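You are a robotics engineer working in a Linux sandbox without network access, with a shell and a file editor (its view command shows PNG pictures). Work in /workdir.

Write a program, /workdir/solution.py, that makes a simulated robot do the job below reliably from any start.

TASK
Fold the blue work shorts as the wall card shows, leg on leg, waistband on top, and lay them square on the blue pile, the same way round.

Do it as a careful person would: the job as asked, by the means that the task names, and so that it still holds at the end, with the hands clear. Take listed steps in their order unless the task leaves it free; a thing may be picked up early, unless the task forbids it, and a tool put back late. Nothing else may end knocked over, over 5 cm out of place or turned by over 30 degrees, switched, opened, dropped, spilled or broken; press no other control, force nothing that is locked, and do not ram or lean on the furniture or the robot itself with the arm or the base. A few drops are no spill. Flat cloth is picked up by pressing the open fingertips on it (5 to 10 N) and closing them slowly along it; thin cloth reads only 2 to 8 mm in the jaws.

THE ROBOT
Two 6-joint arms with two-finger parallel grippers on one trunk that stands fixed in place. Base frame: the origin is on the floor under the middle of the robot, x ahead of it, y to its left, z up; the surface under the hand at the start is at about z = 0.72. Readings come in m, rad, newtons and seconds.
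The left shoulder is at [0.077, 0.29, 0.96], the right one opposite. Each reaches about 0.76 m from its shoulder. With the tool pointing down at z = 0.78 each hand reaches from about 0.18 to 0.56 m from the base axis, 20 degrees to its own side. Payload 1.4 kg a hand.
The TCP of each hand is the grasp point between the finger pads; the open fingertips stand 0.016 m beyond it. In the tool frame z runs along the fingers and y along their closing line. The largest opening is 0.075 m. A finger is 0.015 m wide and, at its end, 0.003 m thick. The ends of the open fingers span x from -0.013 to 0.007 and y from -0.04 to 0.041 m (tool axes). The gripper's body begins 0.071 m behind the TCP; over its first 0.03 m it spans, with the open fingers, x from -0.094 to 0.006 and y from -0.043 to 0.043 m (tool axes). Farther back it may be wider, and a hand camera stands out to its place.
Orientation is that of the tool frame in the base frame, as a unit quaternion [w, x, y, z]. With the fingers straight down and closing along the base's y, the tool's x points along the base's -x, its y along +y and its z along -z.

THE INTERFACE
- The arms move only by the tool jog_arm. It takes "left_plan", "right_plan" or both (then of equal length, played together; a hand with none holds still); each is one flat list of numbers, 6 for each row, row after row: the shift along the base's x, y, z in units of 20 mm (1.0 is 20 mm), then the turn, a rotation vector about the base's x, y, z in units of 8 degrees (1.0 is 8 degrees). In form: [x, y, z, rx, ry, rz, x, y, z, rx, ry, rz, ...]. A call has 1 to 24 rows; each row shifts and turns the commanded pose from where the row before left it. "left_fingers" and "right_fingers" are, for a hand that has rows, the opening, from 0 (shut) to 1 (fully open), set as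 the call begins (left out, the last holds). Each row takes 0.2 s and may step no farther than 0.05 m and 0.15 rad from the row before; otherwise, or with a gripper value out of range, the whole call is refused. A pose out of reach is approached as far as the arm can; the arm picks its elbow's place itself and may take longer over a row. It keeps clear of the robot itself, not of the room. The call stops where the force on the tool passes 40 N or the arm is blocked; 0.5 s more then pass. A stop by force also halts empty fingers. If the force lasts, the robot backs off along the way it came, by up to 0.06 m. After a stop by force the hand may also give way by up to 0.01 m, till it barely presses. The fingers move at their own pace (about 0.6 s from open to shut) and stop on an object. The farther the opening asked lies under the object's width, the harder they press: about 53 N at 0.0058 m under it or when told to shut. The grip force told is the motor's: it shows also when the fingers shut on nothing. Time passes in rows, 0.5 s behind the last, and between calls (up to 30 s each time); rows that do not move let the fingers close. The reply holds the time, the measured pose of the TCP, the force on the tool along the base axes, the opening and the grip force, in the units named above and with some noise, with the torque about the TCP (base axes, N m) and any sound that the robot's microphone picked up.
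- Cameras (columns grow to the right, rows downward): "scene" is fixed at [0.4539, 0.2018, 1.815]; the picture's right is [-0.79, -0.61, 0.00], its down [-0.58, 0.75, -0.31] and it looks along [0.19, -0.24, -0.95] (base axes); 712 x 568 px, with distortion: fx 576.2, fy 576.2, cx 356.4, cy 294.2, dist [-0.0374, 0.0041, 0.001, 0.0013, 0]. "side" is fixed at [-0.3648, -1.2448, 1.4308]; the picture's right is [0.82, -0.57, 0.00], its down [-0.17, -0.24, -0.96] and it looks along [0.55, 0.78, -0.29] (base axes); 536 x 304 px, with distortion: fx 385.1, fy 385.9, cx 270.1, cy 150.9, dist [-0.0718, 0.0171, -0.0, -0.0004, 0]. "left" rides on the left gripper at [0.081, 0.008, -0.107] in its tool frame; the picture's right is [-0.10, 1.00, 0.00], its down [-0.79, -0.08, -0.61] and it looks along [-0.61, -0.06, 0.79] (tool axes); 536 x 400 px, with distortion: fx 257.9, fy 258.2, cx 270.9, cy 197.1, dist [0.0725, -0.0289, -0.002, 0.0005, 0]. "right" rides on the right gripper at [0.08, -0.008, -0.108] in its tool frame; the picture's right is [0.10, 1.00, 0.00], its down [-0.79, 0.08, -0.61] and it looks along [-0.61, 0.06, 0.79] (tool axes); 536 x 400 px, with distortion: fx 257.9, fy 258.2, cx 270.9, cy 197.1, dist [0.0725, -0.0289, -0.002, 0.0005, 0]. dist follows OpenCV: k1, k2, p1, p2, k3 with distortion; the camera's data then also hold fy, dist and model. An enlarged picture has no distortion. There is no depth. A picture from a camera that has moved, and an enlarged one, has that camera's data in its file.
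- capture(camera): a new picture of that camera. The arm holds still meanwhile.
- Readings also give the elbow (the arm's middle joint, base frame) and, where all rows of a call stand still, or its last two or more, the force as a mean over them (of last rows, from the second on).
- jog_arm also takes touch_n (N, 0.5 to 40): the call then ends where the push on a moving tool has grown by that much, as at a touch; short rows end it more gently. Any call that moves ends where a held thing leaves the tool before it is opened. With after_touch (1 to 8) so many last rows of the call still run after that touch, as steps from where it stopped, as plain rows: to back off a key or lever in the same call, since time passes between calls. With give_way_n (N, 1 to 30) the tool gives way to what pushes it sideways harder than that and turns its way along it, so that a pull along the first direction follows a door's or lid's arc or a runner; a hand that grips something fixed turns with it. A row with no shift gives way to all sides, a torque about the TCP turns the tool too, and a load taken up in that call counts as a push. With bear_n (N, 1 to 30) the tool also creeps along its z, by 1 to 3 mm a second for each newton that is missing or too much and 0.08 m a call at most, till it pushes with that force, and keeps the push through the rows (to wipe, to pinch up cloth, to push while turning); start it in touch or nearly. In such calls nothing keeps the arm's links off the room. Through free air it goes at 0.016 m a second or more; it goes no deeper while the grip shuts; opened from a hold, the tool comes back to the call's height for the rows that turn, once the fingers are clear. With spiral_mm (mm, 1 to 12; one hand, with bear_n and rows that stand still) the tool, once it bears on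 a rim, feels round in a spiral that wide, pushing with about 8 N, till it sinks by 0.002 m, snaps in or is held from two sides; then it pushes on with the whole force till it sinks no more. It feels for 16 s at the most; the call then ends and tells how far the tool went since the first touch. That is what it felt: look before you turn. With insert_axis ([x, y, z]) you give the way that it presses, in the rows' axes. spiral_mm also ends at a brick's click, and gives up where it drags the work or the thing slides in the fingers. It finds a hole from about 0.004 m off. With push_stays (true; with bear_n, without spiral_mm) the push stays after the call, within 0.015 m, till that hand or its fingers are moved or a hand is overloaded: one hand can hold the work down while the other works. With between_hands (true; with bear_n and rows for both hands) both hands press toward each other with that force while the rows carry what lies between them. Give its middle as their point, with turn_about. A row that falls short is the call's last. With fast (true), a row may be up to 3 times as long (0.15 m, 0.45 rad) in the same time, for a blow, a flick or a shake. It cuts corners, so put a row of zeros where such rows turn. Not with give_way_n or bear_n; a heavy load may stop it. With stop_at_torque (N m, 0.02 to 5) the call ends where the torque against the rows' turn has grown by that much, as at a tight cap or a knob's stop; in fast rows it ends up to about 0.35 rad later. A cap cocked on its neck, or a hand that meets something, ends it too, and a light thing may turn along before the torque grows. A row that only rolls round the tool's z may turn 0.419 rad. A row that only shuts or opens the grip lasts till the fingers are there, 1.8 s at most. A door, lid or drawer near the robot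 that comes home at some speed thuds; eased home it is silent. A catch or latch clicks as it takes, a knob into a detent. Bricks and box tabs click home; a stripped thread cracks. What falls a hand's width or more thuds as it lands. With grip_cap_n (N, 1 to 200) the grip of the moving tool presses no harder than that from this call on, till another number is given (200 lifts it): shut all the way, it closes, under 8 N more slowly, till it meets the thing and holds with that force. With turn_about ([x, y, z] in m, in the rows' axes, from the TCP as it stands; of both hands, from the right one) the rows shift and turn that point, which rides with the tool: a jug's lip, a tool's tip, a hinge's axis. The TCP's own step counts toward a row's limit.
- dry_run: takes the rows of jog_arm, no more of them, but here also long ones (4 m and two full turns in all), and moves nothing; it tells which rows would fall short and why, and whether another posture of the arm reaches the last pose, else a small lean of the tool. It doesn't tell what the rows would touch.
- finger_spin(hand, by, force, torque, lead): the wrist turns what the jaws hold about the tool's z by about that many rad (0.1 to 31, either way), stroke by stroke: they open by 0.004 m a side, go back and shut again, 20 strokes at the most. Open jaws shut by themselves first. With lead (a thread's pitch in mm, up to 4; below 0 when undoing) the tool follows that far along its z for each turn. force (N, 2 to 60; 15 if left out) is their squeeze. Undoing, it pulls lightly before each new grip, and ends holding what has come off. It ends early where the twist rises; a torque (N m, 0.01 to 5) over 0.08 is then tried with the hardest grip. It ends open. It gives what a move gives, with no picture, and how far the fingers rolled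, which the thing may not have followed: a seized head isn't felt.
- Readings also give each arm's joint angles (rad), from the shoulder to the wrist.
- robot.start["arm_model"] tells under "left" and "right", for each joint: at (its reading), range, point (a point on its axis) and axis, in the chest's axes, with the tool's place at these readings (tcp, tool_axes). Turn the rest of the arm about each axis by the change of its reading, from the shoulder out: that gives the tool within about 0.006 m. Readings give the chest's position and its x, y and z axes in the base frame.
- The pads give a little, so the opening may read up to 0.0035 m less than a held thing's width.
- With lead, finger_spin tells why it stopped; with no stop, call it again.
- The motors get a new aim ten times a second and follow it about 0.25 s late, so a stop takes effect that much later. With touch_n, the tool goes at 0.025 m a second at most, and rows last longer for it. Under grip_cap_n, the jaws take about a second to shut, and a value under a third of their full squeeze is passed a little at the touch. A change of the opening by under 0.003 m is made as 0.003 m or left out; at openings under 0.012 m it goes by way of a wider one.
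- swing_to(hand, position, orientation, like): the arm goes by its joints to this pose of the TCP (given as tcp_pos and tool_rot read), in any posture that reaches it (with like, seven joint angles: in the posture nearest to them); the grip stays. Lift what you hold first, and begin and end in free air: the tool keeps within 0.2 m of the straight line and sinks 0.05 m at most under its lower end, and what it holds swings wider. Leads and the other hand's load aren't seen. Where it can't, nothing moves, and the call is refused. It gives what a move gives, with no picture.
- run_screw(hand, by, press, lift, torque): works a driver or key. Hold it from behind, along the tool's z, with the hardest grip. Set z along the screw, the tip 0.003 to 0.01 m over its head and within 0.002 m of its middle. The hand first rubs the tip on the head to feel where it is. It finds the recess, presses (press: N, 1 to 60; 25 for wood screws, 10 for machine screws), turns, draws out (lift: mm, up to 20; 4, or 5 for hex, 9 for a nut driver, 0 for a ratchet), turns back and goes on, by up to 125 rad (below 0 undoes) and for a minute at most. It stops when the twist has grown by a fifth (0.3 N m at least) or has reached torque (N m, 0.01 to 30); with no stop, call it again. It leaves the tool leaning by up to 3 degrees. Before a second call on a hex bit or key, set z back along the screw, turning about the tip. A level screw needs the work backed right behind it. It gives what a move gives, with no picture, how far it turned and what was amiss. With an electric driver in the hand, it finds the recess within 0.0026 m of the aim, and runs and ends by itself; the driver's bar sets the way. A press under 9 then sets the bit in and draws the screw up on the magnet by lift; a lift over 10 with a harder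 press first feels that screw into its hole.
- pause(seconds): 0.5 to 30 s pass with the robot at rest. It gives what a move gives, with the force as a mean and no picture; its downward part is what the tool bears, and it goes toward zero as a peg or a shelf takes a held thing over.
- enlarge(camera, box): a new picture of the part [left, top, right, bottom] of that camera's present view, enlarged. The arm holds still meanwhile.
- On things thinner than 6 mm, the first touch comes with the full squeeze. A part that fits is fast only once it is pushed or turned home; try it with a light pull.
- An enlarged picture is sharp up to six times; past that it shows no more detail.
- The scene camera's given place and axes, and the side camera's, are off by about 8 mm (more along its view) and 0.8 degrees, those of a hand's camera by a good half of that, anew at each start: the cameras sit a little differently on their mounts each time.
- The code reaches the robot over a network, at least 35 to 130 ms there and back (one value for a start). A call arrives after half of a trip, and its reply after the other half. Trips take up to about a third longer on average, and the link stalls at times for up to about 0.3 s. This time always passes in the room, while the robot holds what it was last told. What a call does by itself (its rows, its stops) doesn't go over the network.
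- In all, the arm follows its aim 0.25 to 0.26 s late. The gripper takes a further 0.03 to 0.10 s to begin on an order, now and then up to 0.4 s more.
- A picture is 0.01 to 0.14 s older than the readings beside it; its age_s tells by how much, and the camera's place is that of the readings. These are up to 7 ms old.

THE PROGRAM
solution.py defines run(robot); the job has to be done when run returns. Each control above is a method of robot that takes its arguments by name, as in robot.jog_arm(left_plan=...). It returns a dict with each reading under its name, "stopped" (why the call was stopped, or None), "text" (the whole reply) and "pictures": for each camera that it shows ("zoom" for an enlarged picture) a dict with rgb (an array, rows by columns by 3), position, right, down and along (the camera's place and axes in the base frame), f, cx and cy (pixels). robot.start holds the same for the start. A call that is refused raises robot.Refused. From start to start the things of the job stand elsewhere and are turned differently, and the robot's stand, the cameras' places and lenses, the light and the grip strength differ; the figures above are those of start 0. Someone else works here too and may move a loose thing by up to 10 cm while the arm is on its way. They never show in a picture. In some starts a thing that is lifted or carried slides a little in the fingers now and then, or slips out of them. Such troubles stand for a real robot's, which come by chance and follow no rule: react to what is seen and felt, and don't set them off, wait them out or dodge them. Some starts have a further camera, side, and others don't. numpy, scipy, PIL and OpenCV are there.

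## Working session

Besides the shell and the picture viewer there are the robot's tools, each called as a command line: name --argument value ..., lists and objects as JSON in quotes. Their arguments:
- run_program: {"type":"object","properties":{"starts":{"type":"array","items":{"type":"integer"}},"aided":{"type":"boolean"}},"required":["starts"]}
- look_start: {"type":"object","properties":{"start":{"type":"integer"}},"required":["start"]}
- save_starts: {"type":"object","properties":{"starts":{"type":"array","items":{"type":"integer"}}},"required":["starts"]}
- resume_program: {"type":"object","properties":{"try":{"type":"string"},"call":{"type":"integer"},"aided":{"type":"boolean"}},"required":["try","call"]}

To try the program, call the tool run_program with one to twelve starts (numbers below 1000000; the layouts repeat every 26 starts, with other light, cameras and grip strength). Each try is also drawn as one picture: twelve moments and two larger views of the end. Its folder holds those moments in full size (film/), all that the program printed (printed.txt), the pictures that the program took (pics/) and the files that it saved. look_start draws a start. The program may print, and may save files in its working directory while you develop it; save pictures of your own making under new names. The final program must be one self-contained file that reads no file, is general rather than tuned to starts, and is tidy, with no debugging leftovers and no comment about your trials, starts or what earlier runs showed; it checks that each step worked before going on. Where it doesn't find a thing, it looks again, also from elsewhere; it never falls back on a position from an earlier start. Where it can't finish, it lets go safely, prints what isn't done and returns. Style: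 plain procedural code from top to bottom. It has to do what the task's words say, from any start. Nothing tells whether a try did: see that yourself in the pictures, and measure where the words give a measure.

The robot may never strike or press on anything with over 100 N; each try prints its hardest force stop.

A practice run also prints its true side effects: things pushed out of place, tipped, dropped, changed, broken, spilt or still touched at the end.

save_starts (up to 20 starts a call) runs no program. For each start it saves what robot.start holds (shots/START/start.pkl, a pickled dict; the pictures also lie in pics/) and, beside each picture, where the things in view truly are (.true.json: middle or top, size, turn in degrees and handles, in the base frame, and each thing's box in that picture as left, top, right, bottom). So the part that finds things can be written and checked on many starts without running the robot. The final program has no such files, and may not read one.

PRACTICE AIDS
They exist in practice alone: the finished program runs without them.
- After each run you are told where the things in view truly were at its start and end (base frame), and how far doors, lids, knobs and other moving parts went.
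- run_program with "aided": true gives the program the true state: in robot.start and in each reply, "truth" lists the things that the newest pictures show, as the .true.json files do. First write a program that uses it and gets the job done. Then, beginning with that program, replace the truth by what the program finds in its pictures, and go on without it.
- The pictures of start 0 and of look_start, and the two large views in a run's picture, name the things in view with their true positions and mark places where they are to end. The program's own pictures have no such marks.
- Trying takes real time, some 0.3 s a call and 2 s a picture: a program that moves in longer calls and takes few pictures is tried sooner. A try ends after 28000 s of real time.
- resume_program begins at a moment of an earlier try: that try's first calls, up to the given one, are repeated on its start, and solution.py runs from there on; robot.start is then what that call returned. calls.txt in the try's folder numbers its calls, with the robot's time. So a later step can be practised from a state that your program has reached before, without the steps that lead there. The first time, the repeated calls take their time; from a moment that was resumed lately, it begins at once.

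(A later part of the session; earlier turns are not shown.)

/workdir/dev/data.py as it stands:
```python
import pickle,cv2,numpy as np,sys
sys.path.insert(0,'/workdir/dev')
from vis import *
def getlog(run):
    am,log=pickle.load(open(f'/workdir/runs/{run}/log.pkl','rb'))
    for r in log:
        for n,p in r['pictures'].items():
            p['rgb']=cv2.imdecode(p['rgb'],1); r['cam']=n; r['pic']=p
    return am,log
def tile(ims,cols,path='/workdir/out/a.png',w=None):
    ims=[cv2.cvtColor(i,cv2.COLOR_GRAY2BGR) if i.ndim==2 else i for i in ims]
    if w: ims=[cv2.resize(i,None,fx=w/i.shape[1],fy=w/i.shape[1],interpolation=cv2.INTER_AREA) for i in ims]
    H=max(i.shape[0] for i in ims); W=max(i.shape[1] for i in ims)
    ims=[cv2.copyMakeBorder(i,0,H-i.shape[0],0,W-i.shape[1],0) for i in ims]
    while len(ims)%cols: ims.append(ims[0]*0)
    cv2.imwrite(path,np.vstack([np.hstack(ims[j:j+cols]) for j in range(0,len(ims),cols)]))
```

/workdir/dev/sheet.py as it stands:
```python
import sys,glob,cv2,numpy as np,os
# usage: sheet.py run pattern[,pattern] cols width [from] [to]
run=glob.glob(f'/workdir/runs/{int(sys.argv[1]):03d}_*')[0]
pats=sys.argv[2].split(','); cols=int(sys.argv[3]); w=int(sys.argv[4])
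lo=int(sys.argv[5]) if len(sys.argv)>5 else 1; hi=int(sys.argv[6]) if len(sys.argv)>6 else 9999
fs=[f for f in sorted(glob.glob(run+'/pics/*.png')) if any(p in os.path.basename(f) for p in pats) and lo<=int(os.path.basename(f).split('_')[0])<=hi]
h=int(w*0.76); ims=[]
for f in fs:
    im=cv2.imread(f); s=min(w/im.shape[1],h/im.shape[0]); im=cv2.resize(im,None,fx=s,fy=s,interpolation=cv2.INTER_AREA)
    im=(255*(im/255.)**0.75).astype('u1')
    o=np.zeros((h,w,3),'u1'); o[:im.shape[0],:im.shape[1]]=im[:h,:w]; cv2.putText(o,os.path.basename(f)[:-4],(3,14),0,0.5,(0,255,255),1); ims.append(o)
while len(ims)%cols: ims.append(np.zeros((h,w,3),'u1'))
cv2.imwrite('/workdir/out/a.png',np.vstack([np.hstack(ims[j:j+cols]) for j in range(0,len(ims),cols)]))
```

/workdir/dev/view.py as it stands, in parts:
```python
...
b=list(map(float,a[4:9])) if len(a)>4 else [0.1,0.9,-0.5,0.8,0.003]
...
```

View /workdir/out/a.png

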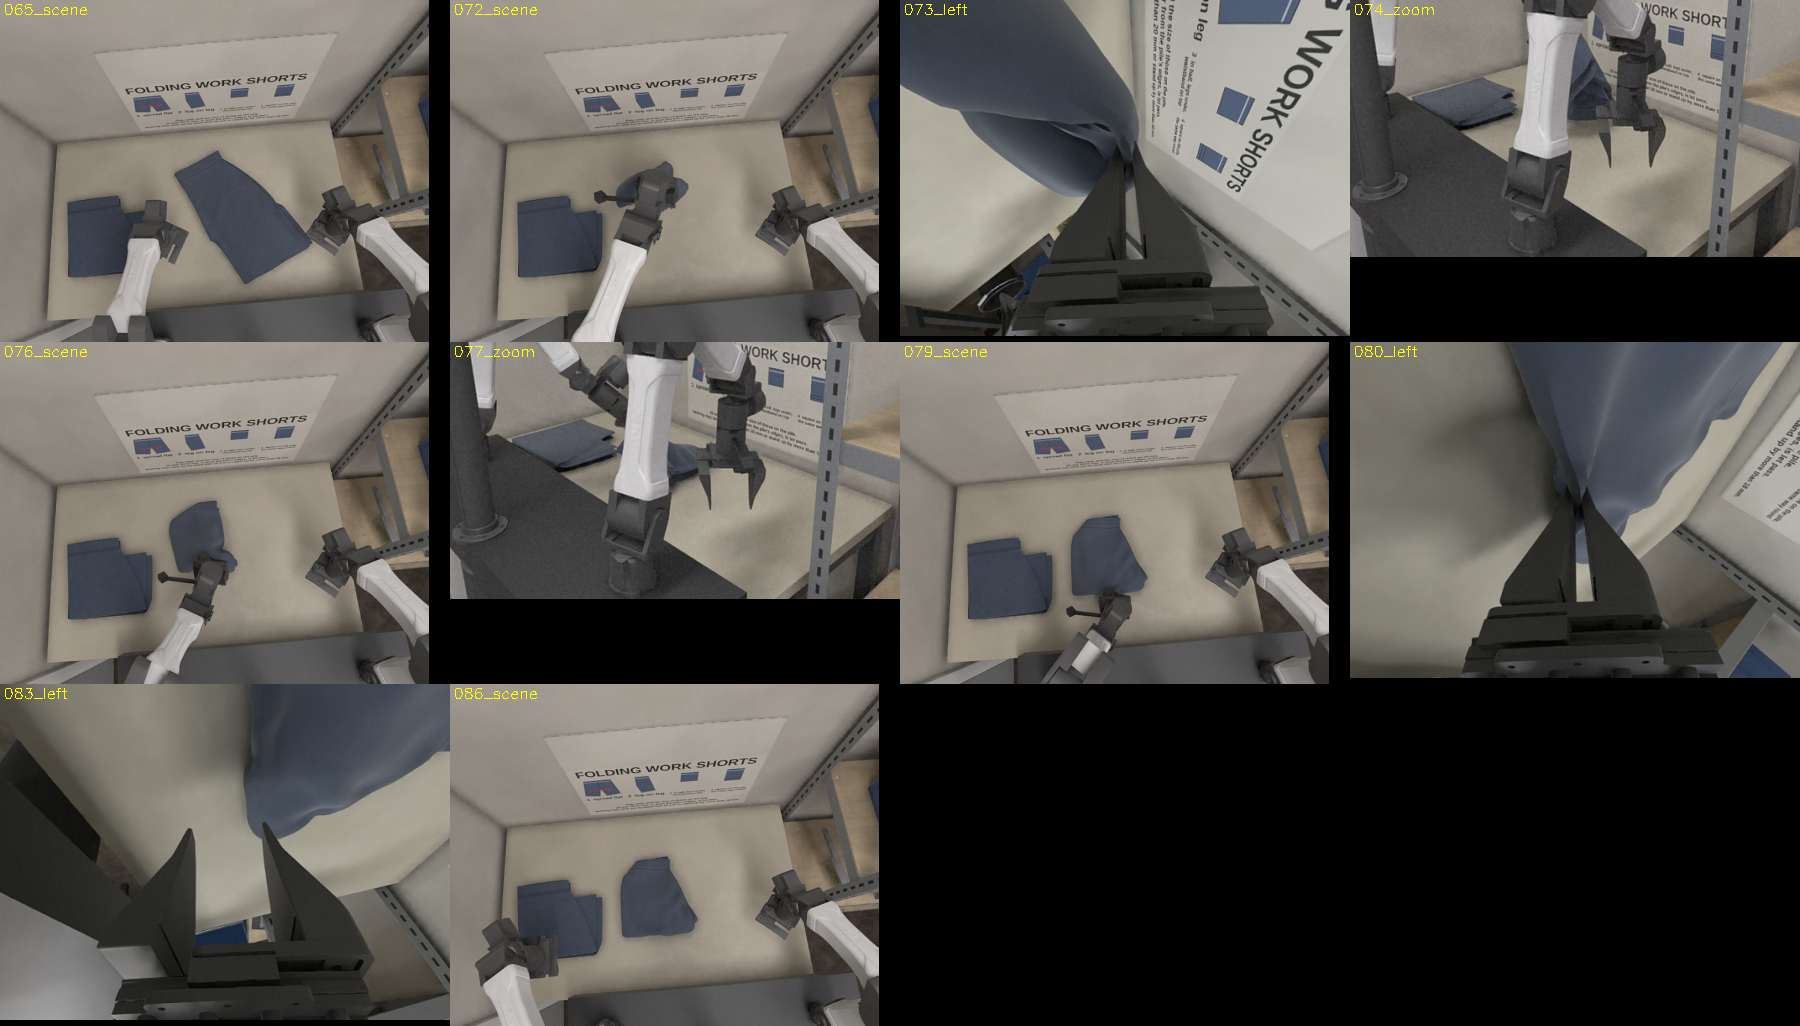

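```bash
cd /workdir && cat dev/e10.py dev/dbg.py dev/x2.py; ls runs/014_start8 runs/016_start8 runs/024_start0; cat runs/024_start0/calls.txt | tail -30; cat runs/014_start8/printed.txt | tail -30
```

```text
def run(robot):
    init(robot)
    H,th=V(0.188,0.064),24.9
    def P(M,a,z,l,s=15):
        return {'left':tip(M+[0,0,z],lean(ori(a-90,s),l,a))}
    M=W(H,th,0.2,-0.135)
    go(P(M,th,0.09,0),tag='over')
    pinch(P(M,th,0,0),opening=1,press=0.010)
    curve([P(M,th,0.12,5),P(V(0.46,0.08),10,0.23,25),P(V(0.54,0.15),0,0.32,45)],tag='lift')
    snap('scene','left'); zoom()
    curve([P(V(0.58,0.15),0,0.29,50),P(V(0.46,0.15),0,0.14,45)],tag='lay')
    snap('scene'); zoom()
    curve([P(V(0.34,0.15),0,0.025,35)],tag='lay')
    snap('scene','left')
    hold('left',1,fingers={'left':0.6},tag='open')
    curve([P(V(0.30,0.15),0,0.05,25),P(V(0.29,0.15),0,0.12,10)],tag='away')
    snap('left')
    go({'left':tip(V(0.25,0.45,0.95),ori(0))},tag='aside')
    truth()


# ======== development harness ========
import pickle, copy, base64, traceback, sys
np.set_printoptions(precision=3, suppress=True, linewidth=200)
LOG={'pics':[], 'states':{}, 'n':0, 'truth':None}
OUT=open('log.txt','w')
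def say(*a): print(*a,file=OUT); OUT.flush()
def snapshot(): return copy.deepcopy({k:v for k,v in state.items() if k not in('robot','reply')})
class Proxy:
    def __init__(s,r): s.r=r; s.start=r.start; s.Refused=r.Refused
    def __getattr__(s,name):
        f=getattr(s.r,name)
        def call(**kw):
            r=f(**kw); LOG['n']+=1
            if name!='capture': LOG['last']={k:v for k,v in r.items() if k not in('pictures','truth')}
            LOG['states'][LOG['n']]=(snapshot(),LOG.get('last'),LOG.get('frame'))
            if name=='capture':
                c=kw['camera']; p=dict(r['pictures'][c]); p['rgb']=cv2.imencode('.png',p['rgb'])[1]
                LOG['pics'].append(dict(n=LOG['n'],cam=c,pic=p,reply={k:v for k,v in state['reply'].items() if 'joint' in k},truth=r.get('truth')))
                for t in r.get('truth') or []:
                    if 'own_corners' in t: LOG['truth']=t
                    if 'folded' in t['name'] and abs(t['centre'][2]-0.744)<0.003: LOG['pile']=np.r_[t['centre'][:2],t['yaw']+90]
            return r
        return call
_move=move
def move(way,*a,**kw):
    ok=_move(way,*a,**kw); r=state['reply']; who=sys._getframe(1).f_code.co_name
    for h in way[0]:
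        p,R=where(h); g,Gm=state['aim'][h] if ok else way[-1][h]
        say(f"#{LOG['n']} {who:12s} t={r['t']:.1f} {h[0]} p={p} e={((p-g)*1000).round()} r={np.degrees(Rotation.from_matrix(R@Gm.T).as_rotvec()).round()} z={R[:,2].round(2)} F={r[h+'_wrist_force']} w={r[h+'_width']}")
    extra=[l for l in r['text'].split('\n') if not l.startswith(('t:','left_','right_','chest','left joints','right joints','stops so far'))]
    if extra or not ok: say('   >>',ok,extra); print('#',LOG['n'],who,ok,extra)
    return ok
_locate=locate
def locate(views,shape,guess,*a,**kw):
    state['fit']=None; r=_locate(views,shape,guess,*a,**kw); f=state.pop('fit')
    say(f"#{LOG['n']} locate {sys._getframe(1).f_code.co_name} {[v['camera'][0] for v in views]} guess {guess} -> {r}", '' if f is None else 'agree %.2f differ %.2f doubt %s n %d'%f)
    return r
def tplace(c,own):
    c=np.array(c)[:,:2]; own=np.array(own); a=c-c.mean(0); b=own-own.mean(0)
    th=np.degrees(np.arctan2((b[:,0]*a[:,1]-b[:,1]*a[:,0]).sum(),(a*b).sum())); return placed(own.mean(0),c.mean(0),th)
OWN=np.array([[0,.317],[0,-.317],[.479,-.196],[.479,.196]])
def tcorners():
    "true corners B,B',A',A in the program's frame"
    c=np.array(LOG['truth']['own_corners']); return np.c_[on_table(LOG['frame'],c[:,:2]),c[:,2]]
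def tshow(tag=''):
    t=LOG['truth']
    if t and LOG.get('frame') is not None: say(f"#{LOG['n']} TRUTH {tag}",tcorners().round(3).tolist(),'top',t['top_z'],'centre',on_table(LOG['frame'],t['centre'][:2]),'open',t.get('lies_open'))
_look=look
def look(*a,**kw):
    LOG['truth']=None; v=_look(*a,**kw); tshow(sys._getframe(1).f_code.co_name); return v
_survey=survey
def survey():
    _survey(); ts=[t for p in LOG['pics'] for t in p['truth'] or [] if 'own_corners' in t]
    say('survey',state['home'],state['pile'])
    for c in state['errors']: say('   ',c,np.degrees(state['errors'][c][:9]).round(1),(state['errors'][c][9:]*1e3).round(1))
    if ts:
        S=tplace(ts[-1]['own_corners'],OWN); d=state['home'][2]-S[2]; LOG['frame']=placed(S[:2],state['home'][:2],d)
        P=LOG['pile']; msg=f"shorts err {(state['home']-S)*[1e3,1e3,1]} pile err in frame {(state['pile']-np.r_[on_table(LOG['frame'],P[:2]),P[2]+d])*[1e3,1e3,1]}"
        say(msg); print(msg)
_run=run
def run(robot):
    robot=Proxy(robot)
    try:
        if 'RESUME' in globals():
            near=[x for x in pickle.loads(base64.b64decode(RESUME))]
            first=robot.start if 'left_tcp_pos' in robot.start else robot.r.pause(seconds=0.5)
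            n,st,last,fr=min(near,key=lambda x:np.abs(np.array(x[2]['left_joint angles']+x[2]['right_joint angles'])-(first['left_joint angles']+first['right_joint angles'])).sum())
            state.update(st,robot=robot,reply=first); LOG.update(n=n+(first is not robot.start),frame=fr,last=last); entry()
        elif 'entry' in globals(): begin(robot); entry()
        else: _run(robot)
    except Exception: traceback.print_exc(file=sys.stdout); say(traceback.format_exc())
    finally: pickle.dump(LOG,open('log.pkl','wb'))
def entry():
    n=start_number(); survey(); home=state['home']; places=[home,home]
    T=[(.045,.016,.010),(.045,.016,.003),(.045,.030,.003),(.06,.045,.003),(.045,.030,.010),(.04,.048,.003),(.06,.068,.003),(.06,.045,.010),(.075,.055,.006),(.04,.048,.010)]
    k=n%5; T=T[2*k:]+T[:2*k]
    for o,D,p in T:
        def poses_at(pl): return {h:pose(on_table(q,(0.035,SIDE[h]*(0.315-D+o/2))),0,q[2]) for h,q in zip(HANDS,pl)}
        move([raised(poses_at(places),0.08)],fingers=o/0.075)
        v=look(); new=[locate(v,SPREAD,q,0.05,14,part) for q,part in zip(places,((-0.1,0.16,0.2,0.4),(-0.1,0.16,-0.4,-0.2)))]
        places=[a if a is not None else b for a,b in zip(new,places)]
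        P=poses_at(places); move([raised(P,0.04)]); press(P,p); F=[state['reply'][h+'_wrist_force'][2] for h in HANDS]
        move([aimed(P)]*2,fingers=0,grip_cap_n=50); w0=[width(h) for h in HANDS]; sh=[(where(h)[0]-P[h][0])[1]*-SIDE[h] for h in HANDS]
        ok=move([raised(P,0.06)],step=0.02); look(['scene']); c=tcorners() if LOG['truth'] else np.zeros((4,3))
        for i,h in enumerate(HANDS):
            d=c[i]-where(h)[0]
            say('RESULT',o,D,p,h[0],'F %.0f shift %.0f w %.1f %.1f'%(F[i],sh[i]*1e3,w0[i]*1e3,width(h)*1e3),'corner',(d*[1e3,1e3*SIDE[h],1e3]).round(),ok,new[i] is not None)
        move([{h:(t+[0,SIDE[h]*(D-o/2+0.003),0.012],R) for h,(t,R) in P.items()}],step=0.02); move([aimed(P)],fingers=0.7)
runs/014_start8:
calls.txt
film
film.png
pics
printed.txt
solution.py

runs/016_start8:
calls.txt
film
film.png
pics
printed.txt
solution.py

runs/024_start0:
calls.txt
film
film.png
log.pkl
log.txt
pics
printed.txt
solution.py
45 63.6 s jog_arm
46 65.6 s jog_arm
47 67.1 s jog_arm
48 68.3 s jog_arm
49 71.7 s jog_arm
50 71.7 s capture
51 71.9 s capture
52 71.9 s capture
53 75.0 s jog_arm
54 75.0 s capture
55 75.2 s capture
56 75.3 s capture
57 76.1 s jog_arm
58 77.7 s jog_arm
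59 79.3 s jog_arm
60 82.8 s jog_arm
61 82.8 s capture
62 82.9 s capture
63 83.0 s capture
64 87.3 s jog_arm
65 87.4 s capture
66 87.5 s capture
67 87.6 s capture
68 89.3 s jog_arm
69 90.6 s jog_arm
70 92.1 s jog_arm
71 95.7 s jog_arm
72 95.7 s capture
73 95.9 s capture
74 95.9 s capture
over     t=66.3 l p=[0.423 0.033 0.828] e=[-2.  3.  3.] r=[ 0. -0.  0.] F=[-3.2, 3.5, -0.2] w=0.0749
   >> ["left joints allow a turn about the tool's z of: [1.571, -2.618]"]
above    t=67.3 l p=[0.424 0.032 0.781] e=[-0.  2.  5.] r=[ 0. -1.  0.] F=[-2.7, 2.2, 0.7] w=0.0749
   >> ["left joints allow a turn about the tool's z of: [1.571, -2.618]"]
press    t=68.7 l p=[0.424 0.03  0.74 ] e=[-0.  1. 15.] r=[ 0. -1. -0.] F=[-2.1, 1.8, 5.1] w=0.0749
   >> ["left joints allow a turn about the tool's z of: [1.571, -2.618]"]
close    t=71.4 l p=[0.426 0.026 0.744] e=[ 2. -3. 19.] r=[-1. -1.  0.] F=[-0.5, 0.6, 7.6] w=0.008
   >> ["left joints allow a turn about the tool's z of: [1.571, -2.618]"]
lift     t=75.0 l p=[0.518 0.157 1.029] e=[-11.   3. -22.] r=[1. 4. 0.] F=[0.4, -1.2, -2.7] w=0.0061
   >> ["left joints allow a turn about the tool's z of: [0.698, -3.491]"]
lay      t=77.7 l p=[0.443 0.157 0.868] e=[-6.  3. -3.] r=[0. 1. 0.] F=[1.2, -0.5, 1.0] w=0.0058
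   >> ["left joints allow a turn about the tool's z of: [0.698, -3.316]"]
lay      t=79.6 l p=[0.334 0.154 0.763] e=[3. 0. 5.] r=[-0. -1.  0.] F=[2.6, 1.2, 2.1] w=0.0058
   >> ["left joints allow a turn about the tool's z of: [1.047, -3.316]"]
open     t=80.7 l p=[0.332 0.156 0.762] e=[0. 2. 4.] r=[-0. -1.  0.] F=[0.1, 0.7, 0.6] w=0.0448
   >> ["left joints allow a turn about the tool's z of: [1.047, -3.316]"]
away     t=82.3 l p=[0.283 0.157 0.854] e=[-5.  3. -2.] r=[ 1. -0. -0.] F=[-0.7, 0.2, -2.2] w=0.0448
   >> ["left joints allow a turn about the tool's z of: [1.047, -3.316]"]
aside    t=85.4 l p=[0.248 0.451 0.965] e=[-2.  1. -1.] r=[ 0.  0. -1.] F=[-1.0, -1.4, -1.3] w=0.0448
   >> ["left joints allow a turn about the tool's z of: [1.396, -2.793]"]
{'name': 'blue work shorts', 'centre': [0.448, 0.158, 0.739], 'top_z': 0.771, 'own_corners': [[0.422, 0.146, 0.721], [0.486, 0.1, 0.722], [0.615, 0.094, 0.725], [0.6, 0.089, 0.739]], 'lies_open': 0.26, 'neck': [0.546, 0.21, 0.721]}
```

```bash
cd /workdir && python3 dev/sheet.py 16 scene,zoom,left 5 370; grep -v ">>" runs/016_start8/printed.txt | tail -40; cat dev/k5.py
```

```text
above    t=56.5 l p=[0.383 0.162 0.79 ] e=[-2.  1.  4.] r=[ 0. -0.  0.] F=[-3.6, 2.4, 0.4] w=0.0
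above    t=56.5 r p=[ 0.514 -0.122  0.788] e=[-1.  1.  3.] r=[ 1.  0. -0.] F=[-6.4, -3.5, 0.0] w=0.0
press    t=58.1 l p=[0.386 0.161 0.739] e=[ 1. -1.  9.] r=[-0. -1.  0.] F=[-1.3, -0.2, 6.1] w=0.0
press    t=58.1 r p=[ 0.516 -0.12   0.74 ] e=[ 1.  3. 11.] r=[ 1. -0. -0.] F=[-0.1, 0.3, 3.9] w=0.0
turn     t=61.1 l p=[0.596 0.138 0.739] e=[ 2.  5. 12.] r=[ 1. -0.  1.] F=[-7.0, 3.3, 4.4] w=0.0
turn     t=61.1 r p=[0.305 0.051 0.743] e=[ 7. -6. 13.] r=[-1. -1. -0.] F=[-2.5, -7.3, 5.1] w=0.0
         t=62.1 l p=[0.593 0.137 0.784] e=[-2.  3. -4.] r=[1. 1. 0.] F=[-7.6, 2.8, 0.6] w=0.0
         t=62.1 r p=[0.298 0.056 0.787] e=[-0. -1. -3.] r=[-0.  0.  0.] F=[0.3, -0.1, 0.1] w=0.0
aside    t=65.3 l p=[0.36  0.36  0.865] e=[ 0.  0. -1.] r=[ 0.  0. -0.] F=[-1.3, -0.3, 0.1] w=0.0749
aside    t=65.3 r p=[ 0.33  -0.216  0.865] e=[ 0.  4. -1.] r=[ 0.  0. -0.] F=[1.5, 0.6, -1.0] w=0.0749
{'name': 'blue work shorts', 'centre': [0.469, 0.086, 0.726], 'top_z': 0.747, 'own_corners': [[0.255, -0.098, 0.733], [0.264, -0.125, 0.722], [0.716, 0.064, 0.724], [0.707, 0.062, 0.737]], 'lies_open': 0.5, 'neck': [0.682, 0.252, 0.732]}
frame [0.213 0.186 0.72 ] 8.591833231137144
over     t=67.2 l p=[0.416 0.187 0.827] e=[-2.  1.  1.] r=[1. 0. 0.] F=[-4.7, -0.3, 1.1] w=0.0749
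over     t=67.2 r p=[ 0.45  -0.028  0.825] e=[-1. -0.  0.] r=[-0.  1. -0.] F=[-6.5, -3.2, -0.4] w=0.0749
above    t=68.2 l p=[0.419 0.186 0.78 ] e=[ 1. -0.  4.] r=[ 0. -0. -0.] F=[0.3, -0.3, 1.6] w=0.0749
above    t=68.2 r p=[ 0.451 -0.027  0.778] e=[0. 2. 3.] r=[-0.  1. -0.] F=[1.4, 0.7, 0.6] w=0.0749
press    t=69.5 l p=[0.421 0.185 0.739] e=[ 3. -2. 13.] r=[-0. -0. -0.] F=[-4.4, 2.2, 8.6] w=0.0749
press    t=69.5 r p=[ 0.453 -0.024  0.741] e=[ 2.  4. 16.] r=[ 0.  0. -0.] F=[-0.3, -1.1, 6.0] w=0.0749
close    t=72.5 l p=[0.426 0.181 0.739] e=[ 7. -5. 13.] r=[-1. -2.  0.] F=[-1.3, 0.4, 5.6] w=0.0064
close    t=72.5 r p=[ 0.459 -0.019  0.741] e=[ 8.  9. 16.] r=[ 1. -1. -0.] F=[0.7, 0.1, 5.7] w=0.0099
lift     t=77.1 l p=[0.647 0.146 1.032] e=[ -7.   0. -16.] r=[1. 3. 0.] F=[4.4, 0.1, -0.5] w=0.0058
lift     t=77.1 r p=[ 0.576 -0.056  1.039] e=[-5.  3. -8.] r=[-0.  2.  1.] F=[0.9, 1.9, 1.0] w=0.008
lay      t=80.2 l p=[0.496 0.199 0.888] e=[-2. -3. -4.] r=[0. 1. 0.] F=[3.6, -1.2, -0.1] w=0.0058
lay      t=80.2 r p=[0.424 0.002 0.89 ] e=[ 0.  3. -2.] r=[0. 1. 0.] F=[3.7, 4.3, -2.0] w=0.008
lay      t=82.6 l p=[0.362 0.251 0.768] e=[ 3. -2.  4.] r=[-0. -1.  0.] F=[3.3, -1.0, -2.4] w=0.0058
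lay      t=82.6 r p=[0.287 0.053 0.767] e=[2. 4. 4.] r=[ 1. -0.  0.] F=[0.4, -2.8, 1.4] w=0.008
open     t=83.8 r p=[0.286 0.052 0.765] e=[1. 4. 2.] r=[1. 0. 0.] F=[-0.7, -1.5, 0.9] w=0.0448
away     t=88.0 r p=[ 0.279 -0.297  0.946] e=[-1.  3. -0.] r=[ 1. -0.  0.] F=[-2.2, 0.0, -1.1] w=0.0448
{'name': 'blue work shorts', 'centre': [0.422, 0.117, 0.732], 'top_z': 0.776, 'own_corners': [[0.426, -0.045, 0.721], [0.43, -0.077, 0.722], [0.553, 0.011, 0.724], [0.535, 0.007, 0.735]], 'lies_open': 0.31, 'neck': [0.607, 0.186, 0.739]}
drag     t=90.2 l p=[0.462 0.38  0.809] e=[-3. -5. -0.] r=[-1.  0.  1.] F=[-3.0, -2.8, -0.1] w=0.0058
{'name': 'blue work shorts', 'centre': [0.455, 0.252, 0.738], 'top_z': 0.817, 'own_corners': [[0.383, 0.109, 0.721], [0.371, 0.079, 0.722], [0.522, 0.102, 0.724], [0.505, 0.106, 0.734]], 'lies_open': 0.29, 'neck': [0.651, 0.232, 0.739]}
drag     t=92.6 l p=[0.388 0.55  0.795] e=[  3. -12.  -0.] r=[-2. -1. -1.] F=[3.8, 1.6, -1.3] w=0.0058
{'name': 'blue work shorts', 'centre': [0.448, 0.415, 0.755], 'top_z': 0.801, 'own_corners': [[0.448, 0.239, 0.721], [0.462, 0.227, 0.736], [0.568, 0.317, 0.722], [0.553, 0.313, 0.73]], 'lies_open': 0.29, 'neck': [0.625, 0.491, 0.733]}
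drag     t=94.4 l p=[0.29  0.595 0.791] e=[ 19. -18.   1.] r=[-2. -2. -3.] F=[3.3, -7.0, -1.3] w=0.0058
open     t=95.5 l p=[0.284 0.597 0.79 ] e=[ 13. -17.  -1.] r=[-1.  0. -2.] F=[3.6, 2.8, -2.1] w=0.0448
away     t=96.9 l p=[0.246 0.573 0.836] e=[-14. -40. -30.] r=[-9.  1. -0.] F=[1.5, 1.2, 0.7] w=0.0448
FULL {'stopped': 'stopped in row 3 (left hand): the arm was blocked; the commanded pose is now the measured one', 'text': "t: 96.9\nleft_tcp_pos: [0.2459, 0.5732, 0.8356]\nleft_tool_rot: [0.094, 0.725, -0.678, 0.079]\nleft_wrist_force: [1.5, 1.2, 0.7]\nleft_wrist_torque: [-0.1, 0.05, 0.02]\nleft_width: 0.0448\nleft_grasp_force: 0.0\nleft_joint angles: [-1.091, 0.691, 0.0, 1.548, 1.126, 1.471, 0.536]\nleft_elbow: [0.1469, 0.4673, 1.1629]\nright_tcp_pos: [0.2793, -0.2976, 0.9457]\nright_tool_rot: [0.003, -0.174, 0.985, 0.006]\nright_wrist_force: [-0.2, -0.3, 0.6]\nright_wrist_torque: [0.01, 0.02, -0.02]\nright_width: 0.0448\nright_grasp_force: 0.1\nright_joint angles: [0.059, -0.035, 0.0, 1.995, 1.176, 1.557, -0.291]\nright_elbow: [0.0711, -0.299, 1.224]\nleft joints allow a turn about the tool's z of: [2.618, -1.571]\nthe left forearm leant on something, up to 20 N\nchest position: [-0.0, -0.0, 0.9601]\nchest axes: [[1.0, 0.0, 0.0], [0.0, 1.0, 0.0], [0.0, 0.0, 1.0]]\nstops so far: 1\nstopped in row 3 (left hand): the arm was blocked; the commanded pose is now the measured one", 't': 96.9, 'left_tcp_pos': [0.2459, 0.5732, 0.8356], 'left_tool_rot': [0.094, 0.725, -0.678, 0.079], 'left_wrist_force': [1.5, 1.2, 0.7], 'left_wrist_torque': [-0.1, 0.05, 0.02], 'left_width': 0.0448, 'left_grasp_force': 0.0, 'left_joint angles': [-1.091, 0.691, 0.0, 1.548, 1.126, 1.471, 0.536], 'left_elbow': [0.1469, 0.4673, 1.1629], 'right_tcp_pos': [0.2793, -0.2976, 0.9457], 'right_tool_rot':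 [0.003, -0.174, 0.985, 0.006], 'right_wrist_force': [-0.2, -0.3, 0.6], 'right_wrist_torque': [0.01, 0.02, -0.02], 'right_width': 0.0448, 'right_grasp_force': 0.1, 'right_joint angles': [0.059, -0.035, 0.0, 1.995, 1.176, 1.557, -0.291], 'right_elbow': [0.0711, -0.299, 1.224], "left joints allow a turn about the tool's z of": [2.618, -1.571], 'the left forearm leant on something, up to 20 N': '', 'chest position': [-0.0, -0.0, 0.9601], 'chest axes': [[1.0, 0.0, 0.0], [0.0, 1.0, 0.0], [0.0, 0.0, 1.0]], 'stops so far': 1, 'stopped in row 3 (left hand)': 'the arm was blocked; the commanded pose is now the measured one'}
aside    t=99.5 l p=[0.3   0.206 0.963] e=[ 0.  6. -3.] r=[-1. -1.  0.] F=[-3.0, 0.9, -1.8] w=0.0448
{'name': 'blue work shorts', 'centre': [0.388, 0.482, 0.76], 'top_z': 0.777, 'own_corners': [[0.445, 0.324, 0.724], [0.458, 0.306, 0.735], [0.543, 0.421, 0.756], [0.526, 0.413, 0.764]], 'lies_open': 0.31, 'neck': [0.543, 0.605, 0.771]}
exec(open('/workdir/dev/fake.py').read())
HITCH=np.array([-0.128,0.12])
def trail(path,heading,line=140,L=0.24):
    hs=[heading]
    for d in np.diff(path,axis=0): hs.append(hs[-1]+np.degrees(np.linalg.norm(d)/L*np.sin(np.radians(direction(d)-hs[-1]-line))))
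    return np.array(hs)
def bez(a,b,c,d,n=24):
    s=np.linspace(0,1,n+1)[:,None]; return (1-s)**3*a+3*s*(1-s)**2*b+3*s*s*(1-s)*c+s**3*d
def plan(h0,th0,goal,thg,wall):
    D=np.linalg.norm(goal-h0)
    def path(x): return bez(h0,h0+(goal-h0)/3+x[:2]*D,goal-(goal-h0)/3+x[2:]*D,goal)
    def cost(x):
        p=path(x); hs=trail(p,th0); far=np.array([on_table(placed(HITCH,q,a),FOLDED_CUT)[:,0].max() for q,a in zip(p,hs)])
        return np.r_[hs[-1]-thg,0.1*(hs[-5]-thg),2*x,100*np.maximum(far-wall,0),200*np.maximum(p[:,1]-goal[1],0)]
    x=least_squares(cost,np.zeros(4)).x; return path(x)
for hem,pile in ((.24,(0.489,0.534,-9)),(.265,(0.471,0.628,4)),(.218,(0.36,0.553,3)),(.269,(0.392,0.414,1)),(.183,(0.394,0.563,8)),(.177,(.408,.53,7)),(.183,(.412,.443,-10)),(.31,(.485,.569,-3))):
    pile=np.array(pile); goal=on_table(pile,HITCH); E=np.array([0.33,min(0.15,pile[1]-0.33)]); h0=E+spin(-20)@(0,0.105)
    p=plan(h0,-20,goal,pile[2],hem+0.565); hs=trail(p,-20)
    print(hem,pile,'end',hs[-1].round(1),'other models',trail(p,-20,135)[-1].round(1),trail(p,-20,140,0.2)[-1].round(1)); print('   ',*[f'({a:.2f},{b:.2f},{c:.0f})' for (a,b),c in zip(p[::3],hs[::3])])
```

View /workdir/out/a.png

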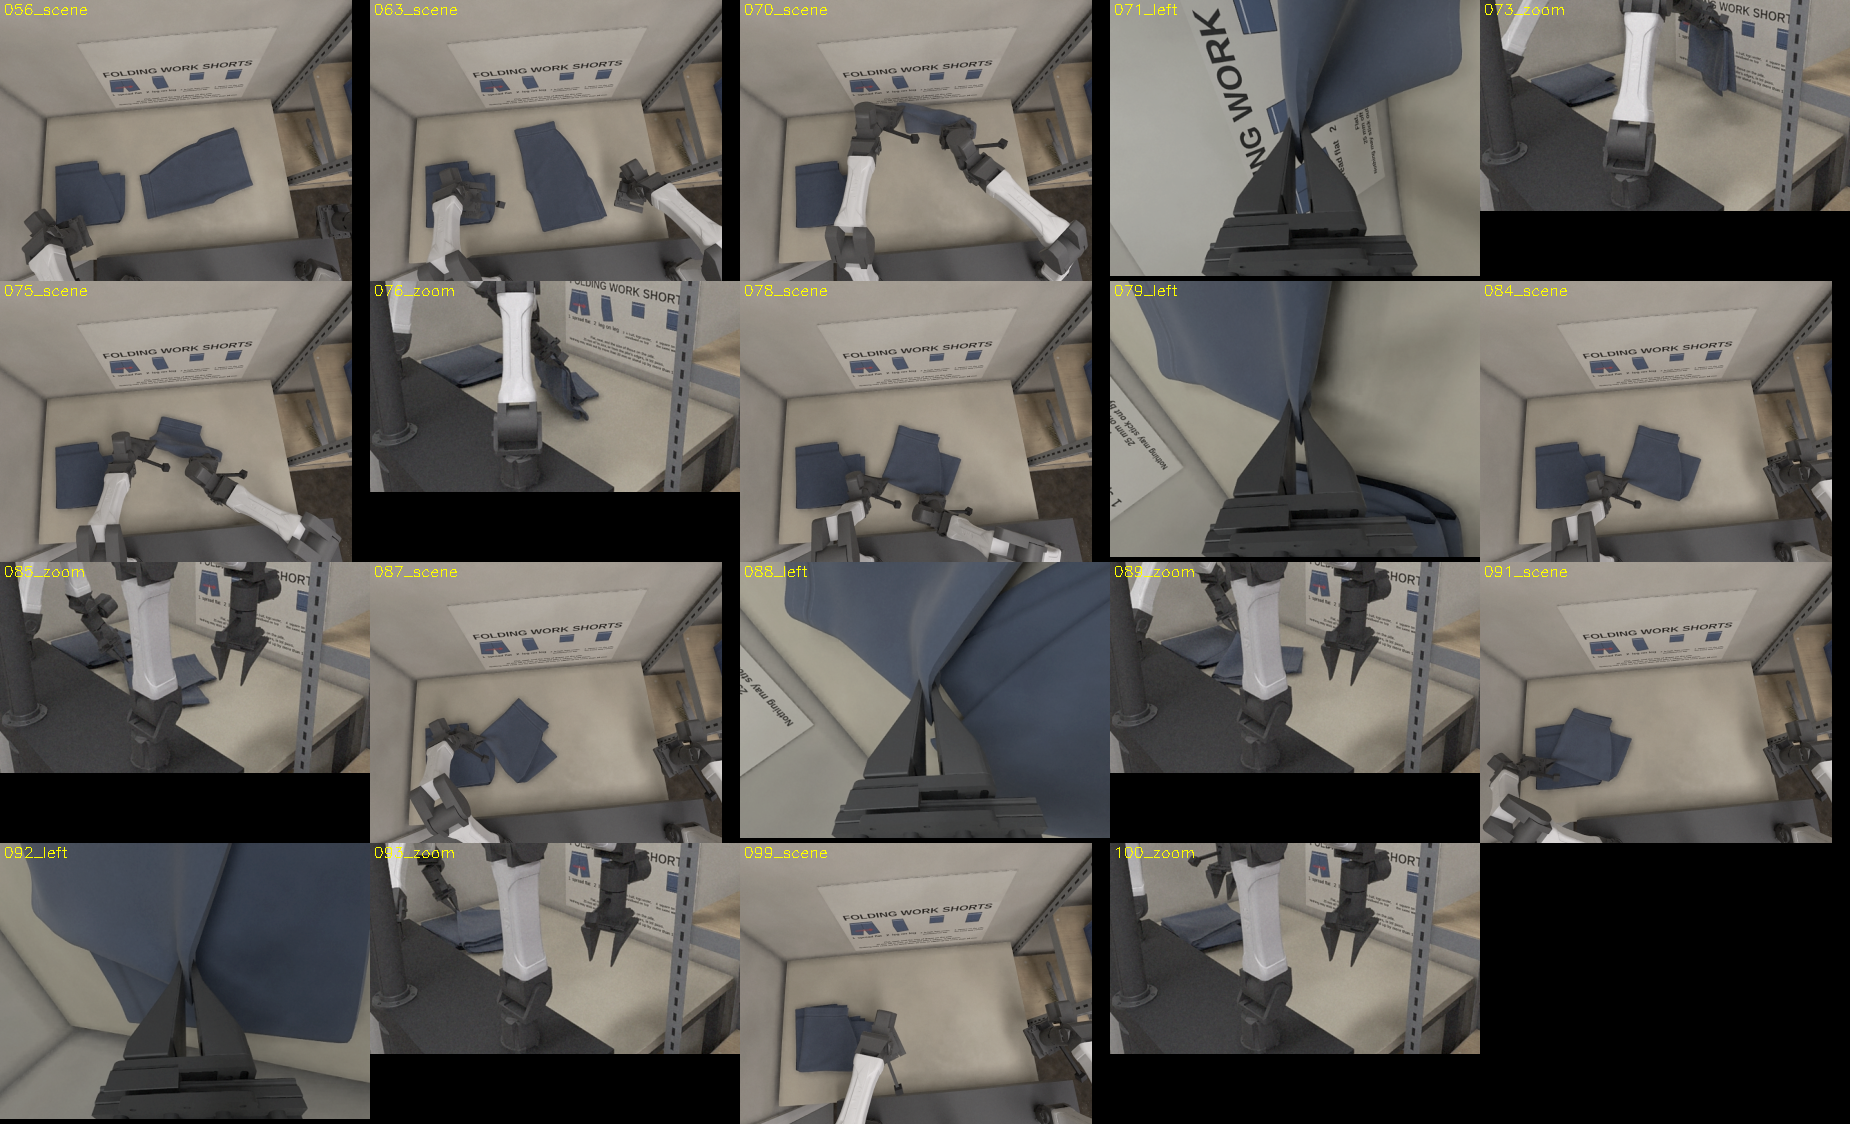

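```bash
cd /workdir && cat dev/e9.py dev/e11.py; grep -h "own_corners\|stopped in\|kept clear\|leant" runs/013_start8/printed.txt runs/015_start8/printed.txt | cut -c1-330; cat dev/fake.py dev/k1.py; grep "locate\|TRUTH" runs/024_start0/log.txt | tail -12
```

```text
def run(robot):
    init(robot)
    H,th=sframe()
    M0=W(H,th,0.2,-0.14); M1=V(0.42,0.03); T=15
    def at(s,z):
        M=M0+(M1-M0)*s; a=th+(T-th)*s
        return {'left':poke('left',M+rot2(a)@[0.17,0.04,z]),'right':poke('right',M+rot2(a)@[-0.13,-0.03,z])}
    go(at(0,0.05),tag='above',fingers={'left':0,'right':0})
    go(at(0,-0.006),tag='press',step=0.014)
    curve([at(s,-0.006) for s in np.linspace(0,1,12)[1:]],tag='turn')
    rel(LR,[0,0,0.06])
    go({'left':tip(V(0.33,0.30,0.85),ori(-30)),'right':tip(V(0.33,-0.25,0.85),ori(50))},tag='aside',fingers={'left':1,'right':1})
    H,th=sframe()
    def P(M,a,z,l,w=0.107):
        return {'left':tip(M+rot2(a)@[0,w,z],lean(ori(a-90),l,a)),'right':tip(M+rot2(a)@[0,-w,z],lean(ori(a+90),l,a))}
    M=W(H,th,0.2,-0.142)
    go(P(M,th,0.09,0),tag='over')
    pinch(P(M,th,0,0),opening=1,press=0.010)
    snap('left','right')
    curve([P(M,th,0.12,10),P(V(0.47,0.06),5,0.23,30),P(V(0.54,0.08),0,0.31,45)],tag='lift')
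    snap('scene'); zoom()
    curve([P(V(0.56,0.08),0,0.29,50),P(V(0.44,0.08),0,0.14,45)],tag='lay')
    snap('scene'); zoom()
    curve([P(V(0.34,0.08),0,0.02,40)],tag='lay')
    snap('scene','left','right')
    hold(LR,1,fingers={'left':0.6,'right':0.6},tag='open')
    curve([P(V(0.29,0.08),0,0.05,25),P(V(0.28,0.08),0,0.12,10)],tag='away')
    snap('left','right')
    go({'left':tip(V(0.25,0.40,0.95),ori(0)),'right':tip(V(0.28,-0.25,0.9),ori(50))},tag='aside')
    truth()
def run(robot):
    init(robot)
    H,th=V(0.188,0.064),24.9
    def P(M,a,z,l,w=0.105,s=20):
        return {'left':tip(M+rot2(a)@[0,w,z],lean(ori(a-90,s),l,a)),'right':tip(M+rot2(a)@[0,-w,z],lean(ori(a+90,s),l,a))}
    M=W(H,th,0.203,-0.137)
    go(P(M,th,0.09,0),tag='over')
    pinch(P(M,th,0,0),opening=1,press=0.010)
    curve([P(M,th,0.10,5),P(V(0.45,0.05),10,0.20,20),P(V(0.52,0.08),0,0.31,45)],tag='lift')
    snap('scene','left','right'); zoom()
    curve([P(V(0.56,0.08),0,0.28,50),P(V(0.45,0.08),0,0.14,42)],tag='lay')
    snap('scene'); zoom()
    curve([P(V(0.34,0.08),0,0.022,35)],tag='lay')
    snap('scene','left','right')
    hold(LR,1,fingers={'left':0.6,'right':0.6},tag='open')
    curve([P(V(0.31,0.08),0,0.05,20),P(V(0.31,0.08),0,0.12,5)],tag='away')
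    snap('left','right')
    go({'left':tip(V(0.25,0.45,0.95),ori(0)),'right':tip(V(0.28,-0.30,0.93),ori(20))},tag='aside')
    truth(); zoom()
{'name': 'blue work shorts', 'centre': [0.451, 0.038, 0.726], 'top_z': 0.748, 'own_corners': [[0.642, -0.177, 0.732], [0.663, -0.169, 0.722], [0.474, 0.285, 0.724], [0.472, 0.276, 0.739]], 'lies_open': 0.51, 'neck': [0.283, 0.256, 0.732]}
{'name': 'blue work shorts', 'centre': [0.461, 0.04, 0.726], 'top_z': 0.747, 'own_corners': [[0.31, -0.199, 0.733], [0.325, -0.22, 0.722], [0.705, 0.088, 0.724], [0.697, 0.086, 0.737]], 'lies_open': 0.5, 'neck': [0.62, 0.26, 0.731]}
   >> ['the left forearm leant on something, up to 7 N']
   >> ['the left forearm leant on something, up to 13 N', 'stops so far: 1, the hardest at 46 N', 'stopped in row 1 (left hand): the force on the tool passed its limit at 46 N (the readings are from after the stop) (forearm on the other arm); the commanded pose is now the measured one']
   >> ['the left forearm leant on something, up to 15 N', 'stops so far: 1, the hardest at 46 N']
   >> ['the left forearm leant on something, up to 12 N', 'stops so far: 1, the hardest at 46 N']
{'name': 'blue work shorts', 'centre': [0.343, 0.115, 0.732], 'top_z': 0.762, 'own_corners': [[0.271, -0.057, 0.735], [0.269, -0.081, 0.722], [0.533, 0.081, 0.725], [0.517, 0.08, 0.741]], 'lies_open': 0.31, 'neck': [0.5, 0.267, 0.739]}
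{'name': 'blue work shorts', 'centre': [0.426, 0.086, 0.731], 'top_z': 0.765, 'own_corners': [[0.461, -0.063, 0.721], [0.493, -0.085, 0.723], [0.58, 0.033, 0.722], [0.585, 0.023, 0.732]], 'lies_open': 0.31, 'neck': [0.586, 0.217, 0.734]}
"offline kinematic stand-in: reach and clearances"
import sys,glob,pickle; sys.path.insert(0,'/workdir/dev')
exec(''.join(open(f).read() for f in sorted(glob.glob('/workdir/src/*.py'))))
np.set_printoptions(precision=3,suppress=True,linewidth=200)
ST=pickle.load(open('/workdir/shots/8/start.pkl','rb'))
VERB=False
def cloud(h,q):
    p,R,pts,ax=forward(h,q); out=[]
    def seg(a,b,r,n=5): out.extend(np.r_[a+(b-a)*t,r] for t in np.linspace(0,1,n))
    seg(pts[1],pts[2],.035); seg(pts[2],pts[3],.035,7); seg(pts[3],pts[4],.035,3); seg(pts[4],pts[5],.03,2)
    T=lambda x,y,z: p+R@[x,y,z]
    seg(pts[5],T(-.044,0,-.09),.03,3)
    for y in(-.025,.025): seg(T(-.076,y,-.088),T(-.012,y,-.088),.018,3)
    seg(T(-.02,0,-.11),T(.08,0,-.107),.008,4); seg(T(.085,0,-.11),T(.085,0,-.11),.016,1)
    seg(T(0,0,.01),T(-.025,0,-.06),.006,3)
    return np.array(out)
class Fake:
    def __init__(s,hem,c):
        s.start=dict(ST); s.hem,s.c=hem,c; s.q={h:np.array(ST[h+'_joint angles'])[JOINTS] for h in HANDS}; s.cmd={}; s.t=0; s.worst={}
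    def jog_arm(s,**kw):
        hs=[h for h in HANDS if h+'_plan' in kw]; n=len(kw[hs[0]+'_plan'])//6; w={}
        for k in range(n):
            for h in hs:
                p,R=s.cmd.get(h) or as_read(h); r=np.array(kw[h+'_plan'][6*k:6*k+6]); p,R=p+0.02*r[:3],turned(np.radians(8*r[3:]))@R; s.cmd[h]=p,R
                for i in range(2): s.q[h]=inverse(h,p+.016*R[:,2],R,s.q[h])[0]
                s.q[h]=np.clip(s.q[h],*np.array(state['model'][h]['range'])[JOINTS].T); a,b=forward(h,s.q[h])[:2]; e=np.linalg.norm(a-p)+0.2*Rotation.from_matrix(b@R.T).magnitude()
                lo,hi=np.array(state['model'][h]['range'])[JOINTS].T; hi=hi.copy(); hi[2]=3.0
                m=np.minimum(s.q[h]-lo,hi-s.q[h])
                def note(key,v,lim):
                    if v<lim and v<w.get(key,(9,))[0]: w[key]=(round(v,3),k)
                note(h[0]+'.reach',-e,-0.003); note(h[0]+'.J%d'%(m.argmin()+1),m.min(),0.02)
                C=cloud(h,s.q[h]); G=C[5:]
                d=np.linalg.norm(np.maximum(np.c_[G[:,0]-.165,np.abs(G[:,1])-.41,G[:,2]-.89],0),axis=1)-G[:,3]; note(h[0]+'.plat',d.min(),0.015)
                note(h[0]+'.table',(C[:-3,2]-C[:-3,3]-.72).min(),0.012)
                note(h[0]+'.far',(s.hem+.575-C[:,0]-C[:,3]).min(),0.02)
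                note(h[0]+'.lwall',(s.c+.735-C[:,1]-C[:,3]).min(),0.02)
                d=np.linalg.norm(np.maximum(np.c_[s.hem+.24-C[:,0],C[:,1]-(s.c-.33)],0),axis=1)-C[:,3]; note(h[0]+'.shelf',d.min(),0.02)
            A,B=cloud('left',s.q['left']),cloud('right',s.q['right'])
            note('arms',(np.linalg.norm(A[:,None,:3]-B[:,:3],axis=2)-A[:,None,3]-B[:,3]).min(),0.06)
        s.t+=n*0.2+0.5
        f=sys._getframe(2); names=[]
        while f and len(names)<2: names.append(f'{f.f_code.co_name}:{f.f_lineno}'); f=f.f_back
        if VERB: print('      ',names,*[(h[0],forward(h,s.q[h])[0].round(2),forward(h,s.q[h])[1][:,2].round(2)) for h in hs])
        if w: print('   ',*names,f'n={n}',{k:(float(a),b) for k,(a,b) in w.items()})
        r=dict(stopped=None)
        for h in HANDS:
            p,R=forward(h,s.q[h])[:2]; p=p.copy(); p[2]+=max(0,.723-(p+.016*R[:,2])[2]); qq=np.zeros(7); qq[JOINTS]=s.q[h]; x,y,z,ww=Rotation.from_matrix(R).as_quat()
            r.update({h+'_tcp_pos':p,h+'_tool_rot':[ww,x,y,z],h+'_joint angles':qq,h+'_width':0.006})
        return r
CASES=[(0.177,-0.025,0.21,0.555,7),(0.18,0.085,0.2,0.52,6),(0.18,-0.15,0.14,0.5,-10),(0.311,0.085,0.27,0.56,4),(0.311,-0.15,0.2,0.57,8)]
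def setup(case):
    hem,c,pu,pv,pa=case; print('case',case); f=Fake(hem,c); begin(f); state['home']=np.array([hem,c,0.]); state['pile']=np.array([hem+pu,c+pv,pa]); return f
def see(camera): return {'camera':camera}
exec(open('/workdir/dev/fake.py').read())
for case in CASES:
    f=setup(case)
    search=lambda *a,**k: state['home']; locate=lambda v,sh,g,*a,**k: g; adjust=lambda v,t,s: ([p for _,p in t],[])
    survey(); b=turn_shorts(state['home']); b,c=bring_leg(b); fold_leg_on_leg(b,c)
#52 TRUTH bring_leg [[0.264, -0.244, 0.722], [0.739, -0.232, 0.722], [0.638, 0.246, 0.725], [0.244, 0.244, 0.73]] top 0.754 centre [0.459 0.015] open 0.91
#52 locate bring_leg ['s', 'l', 'r'] guess [ 0.569 -0.198 95.549] -> [  0.561  -0.129 111.493] agree 1.00 differ 0.00 doubt [0.059 0.053 0.499] n 132
#56 TRUTH approach [[0.264, -0.244, 0.722], [0.739, -0.232, 0.722], [0.638, 0.246, 0.725], [0.244, 0.244, 0.73]] top 0.754 centre [0.459 0.015] open 0.91
#56 locate find ['s', 'l', 'r'] guess [ 0.424 -0.229 87.941] -> [ 0.471 -0.222 93.731] agree 0.96 differ 0.00 doubt [0.057 0.048 0.42 ] n 88
#56 locate find ['s', 'l', 'r'] guess [  0.561  -0.129 111.493] -> [  0.56   -0.129 111.172] agree 1.00 differ 0.00 doubt [0.041 0.037 0.377] n 108
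#63 TRUTH fold_leg_on_leg [[0.2, -0.216, 1.063], [0.661, -0.182, 0.724], [0.465, 0.263, 0.727], [0.239, 0.237, 0.945]] top 1.076 centre [0.352 0.014] open 0.67
#63 locate fold_leg_on_leg ['s', 'l', 'r'] guess [ 0.345 -0.232 96.   ] -> [  0.351  -0.239 100.37 ] agree 0.95 differ 0.01 doubt [0.051 0.074 0.151] n 382
#67 TRUTH fold_leg_on_leg [[0.576, -0.186, 0.787], [0.662, -0.182, 0.724], [0.467, 0.264, 0.726], [0.414, 0.25, 0.779]] top 0.797 centre [0.432 0.019] open 0.54
#67 locate fold_leg_on_leg ['s', 'l', 'r'] guess [  0.351  -0.239 100.37 ] -> None agree 0.96 differ 0.00 doubt [1.973 0.328 0.966] n 34
#67 locate fold_leg_on_leg ['s', 'l', 'r'] guess [  0.351  -0.239 100.37 ] -> [ 0.348 -0.23  98.575] agree 1.00 differ 0.00 doubt [0.036 0.034 0.326] n 118
#74 TRUTH fold_leg_on_leg [[0.633, -0.18, 0.739], [0.662, -0.182, 0.723], [0.467, 0.265, 0.725], [0.444, 0.261, 0.739]] top 0.749 centre [0.442 0.021] open 0.52
#74 locate fold_leg_on_leg ['s', 'l', 'r'] guess [  0.351  -0.239 100.37 ] -> [  0.35   -0.238 100.052] agree 0.97 differ 0.00 doubt [0.032 0.039 0.12 ] n 544
```

```bash
cd /workdir && python3 dev/view.py 024 s last1 6 0.1 0.9 -0.45 0.8 0.0042; cp out/a.png out/b.png; python3 dev/view.py 024_start4 slr last3 3 0.1 0.9 -0.45 0.45 0.002; python3 - <<'E'
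import cv2,numpy as np
a=cv2.imread('/workdir/out/b.png'); b=cv2.imread('/workdir/out/a.png'); w=max(a.shape[1],b.shape[1])
p=lambda x: np.pad(x,((0,0),(0,w-x.shape[1]),(0,0)))
cv2.imwrite('/workdir/out/a.png',np.vstack([p(a),p(b)]))
E
```

```text
(no output)
```

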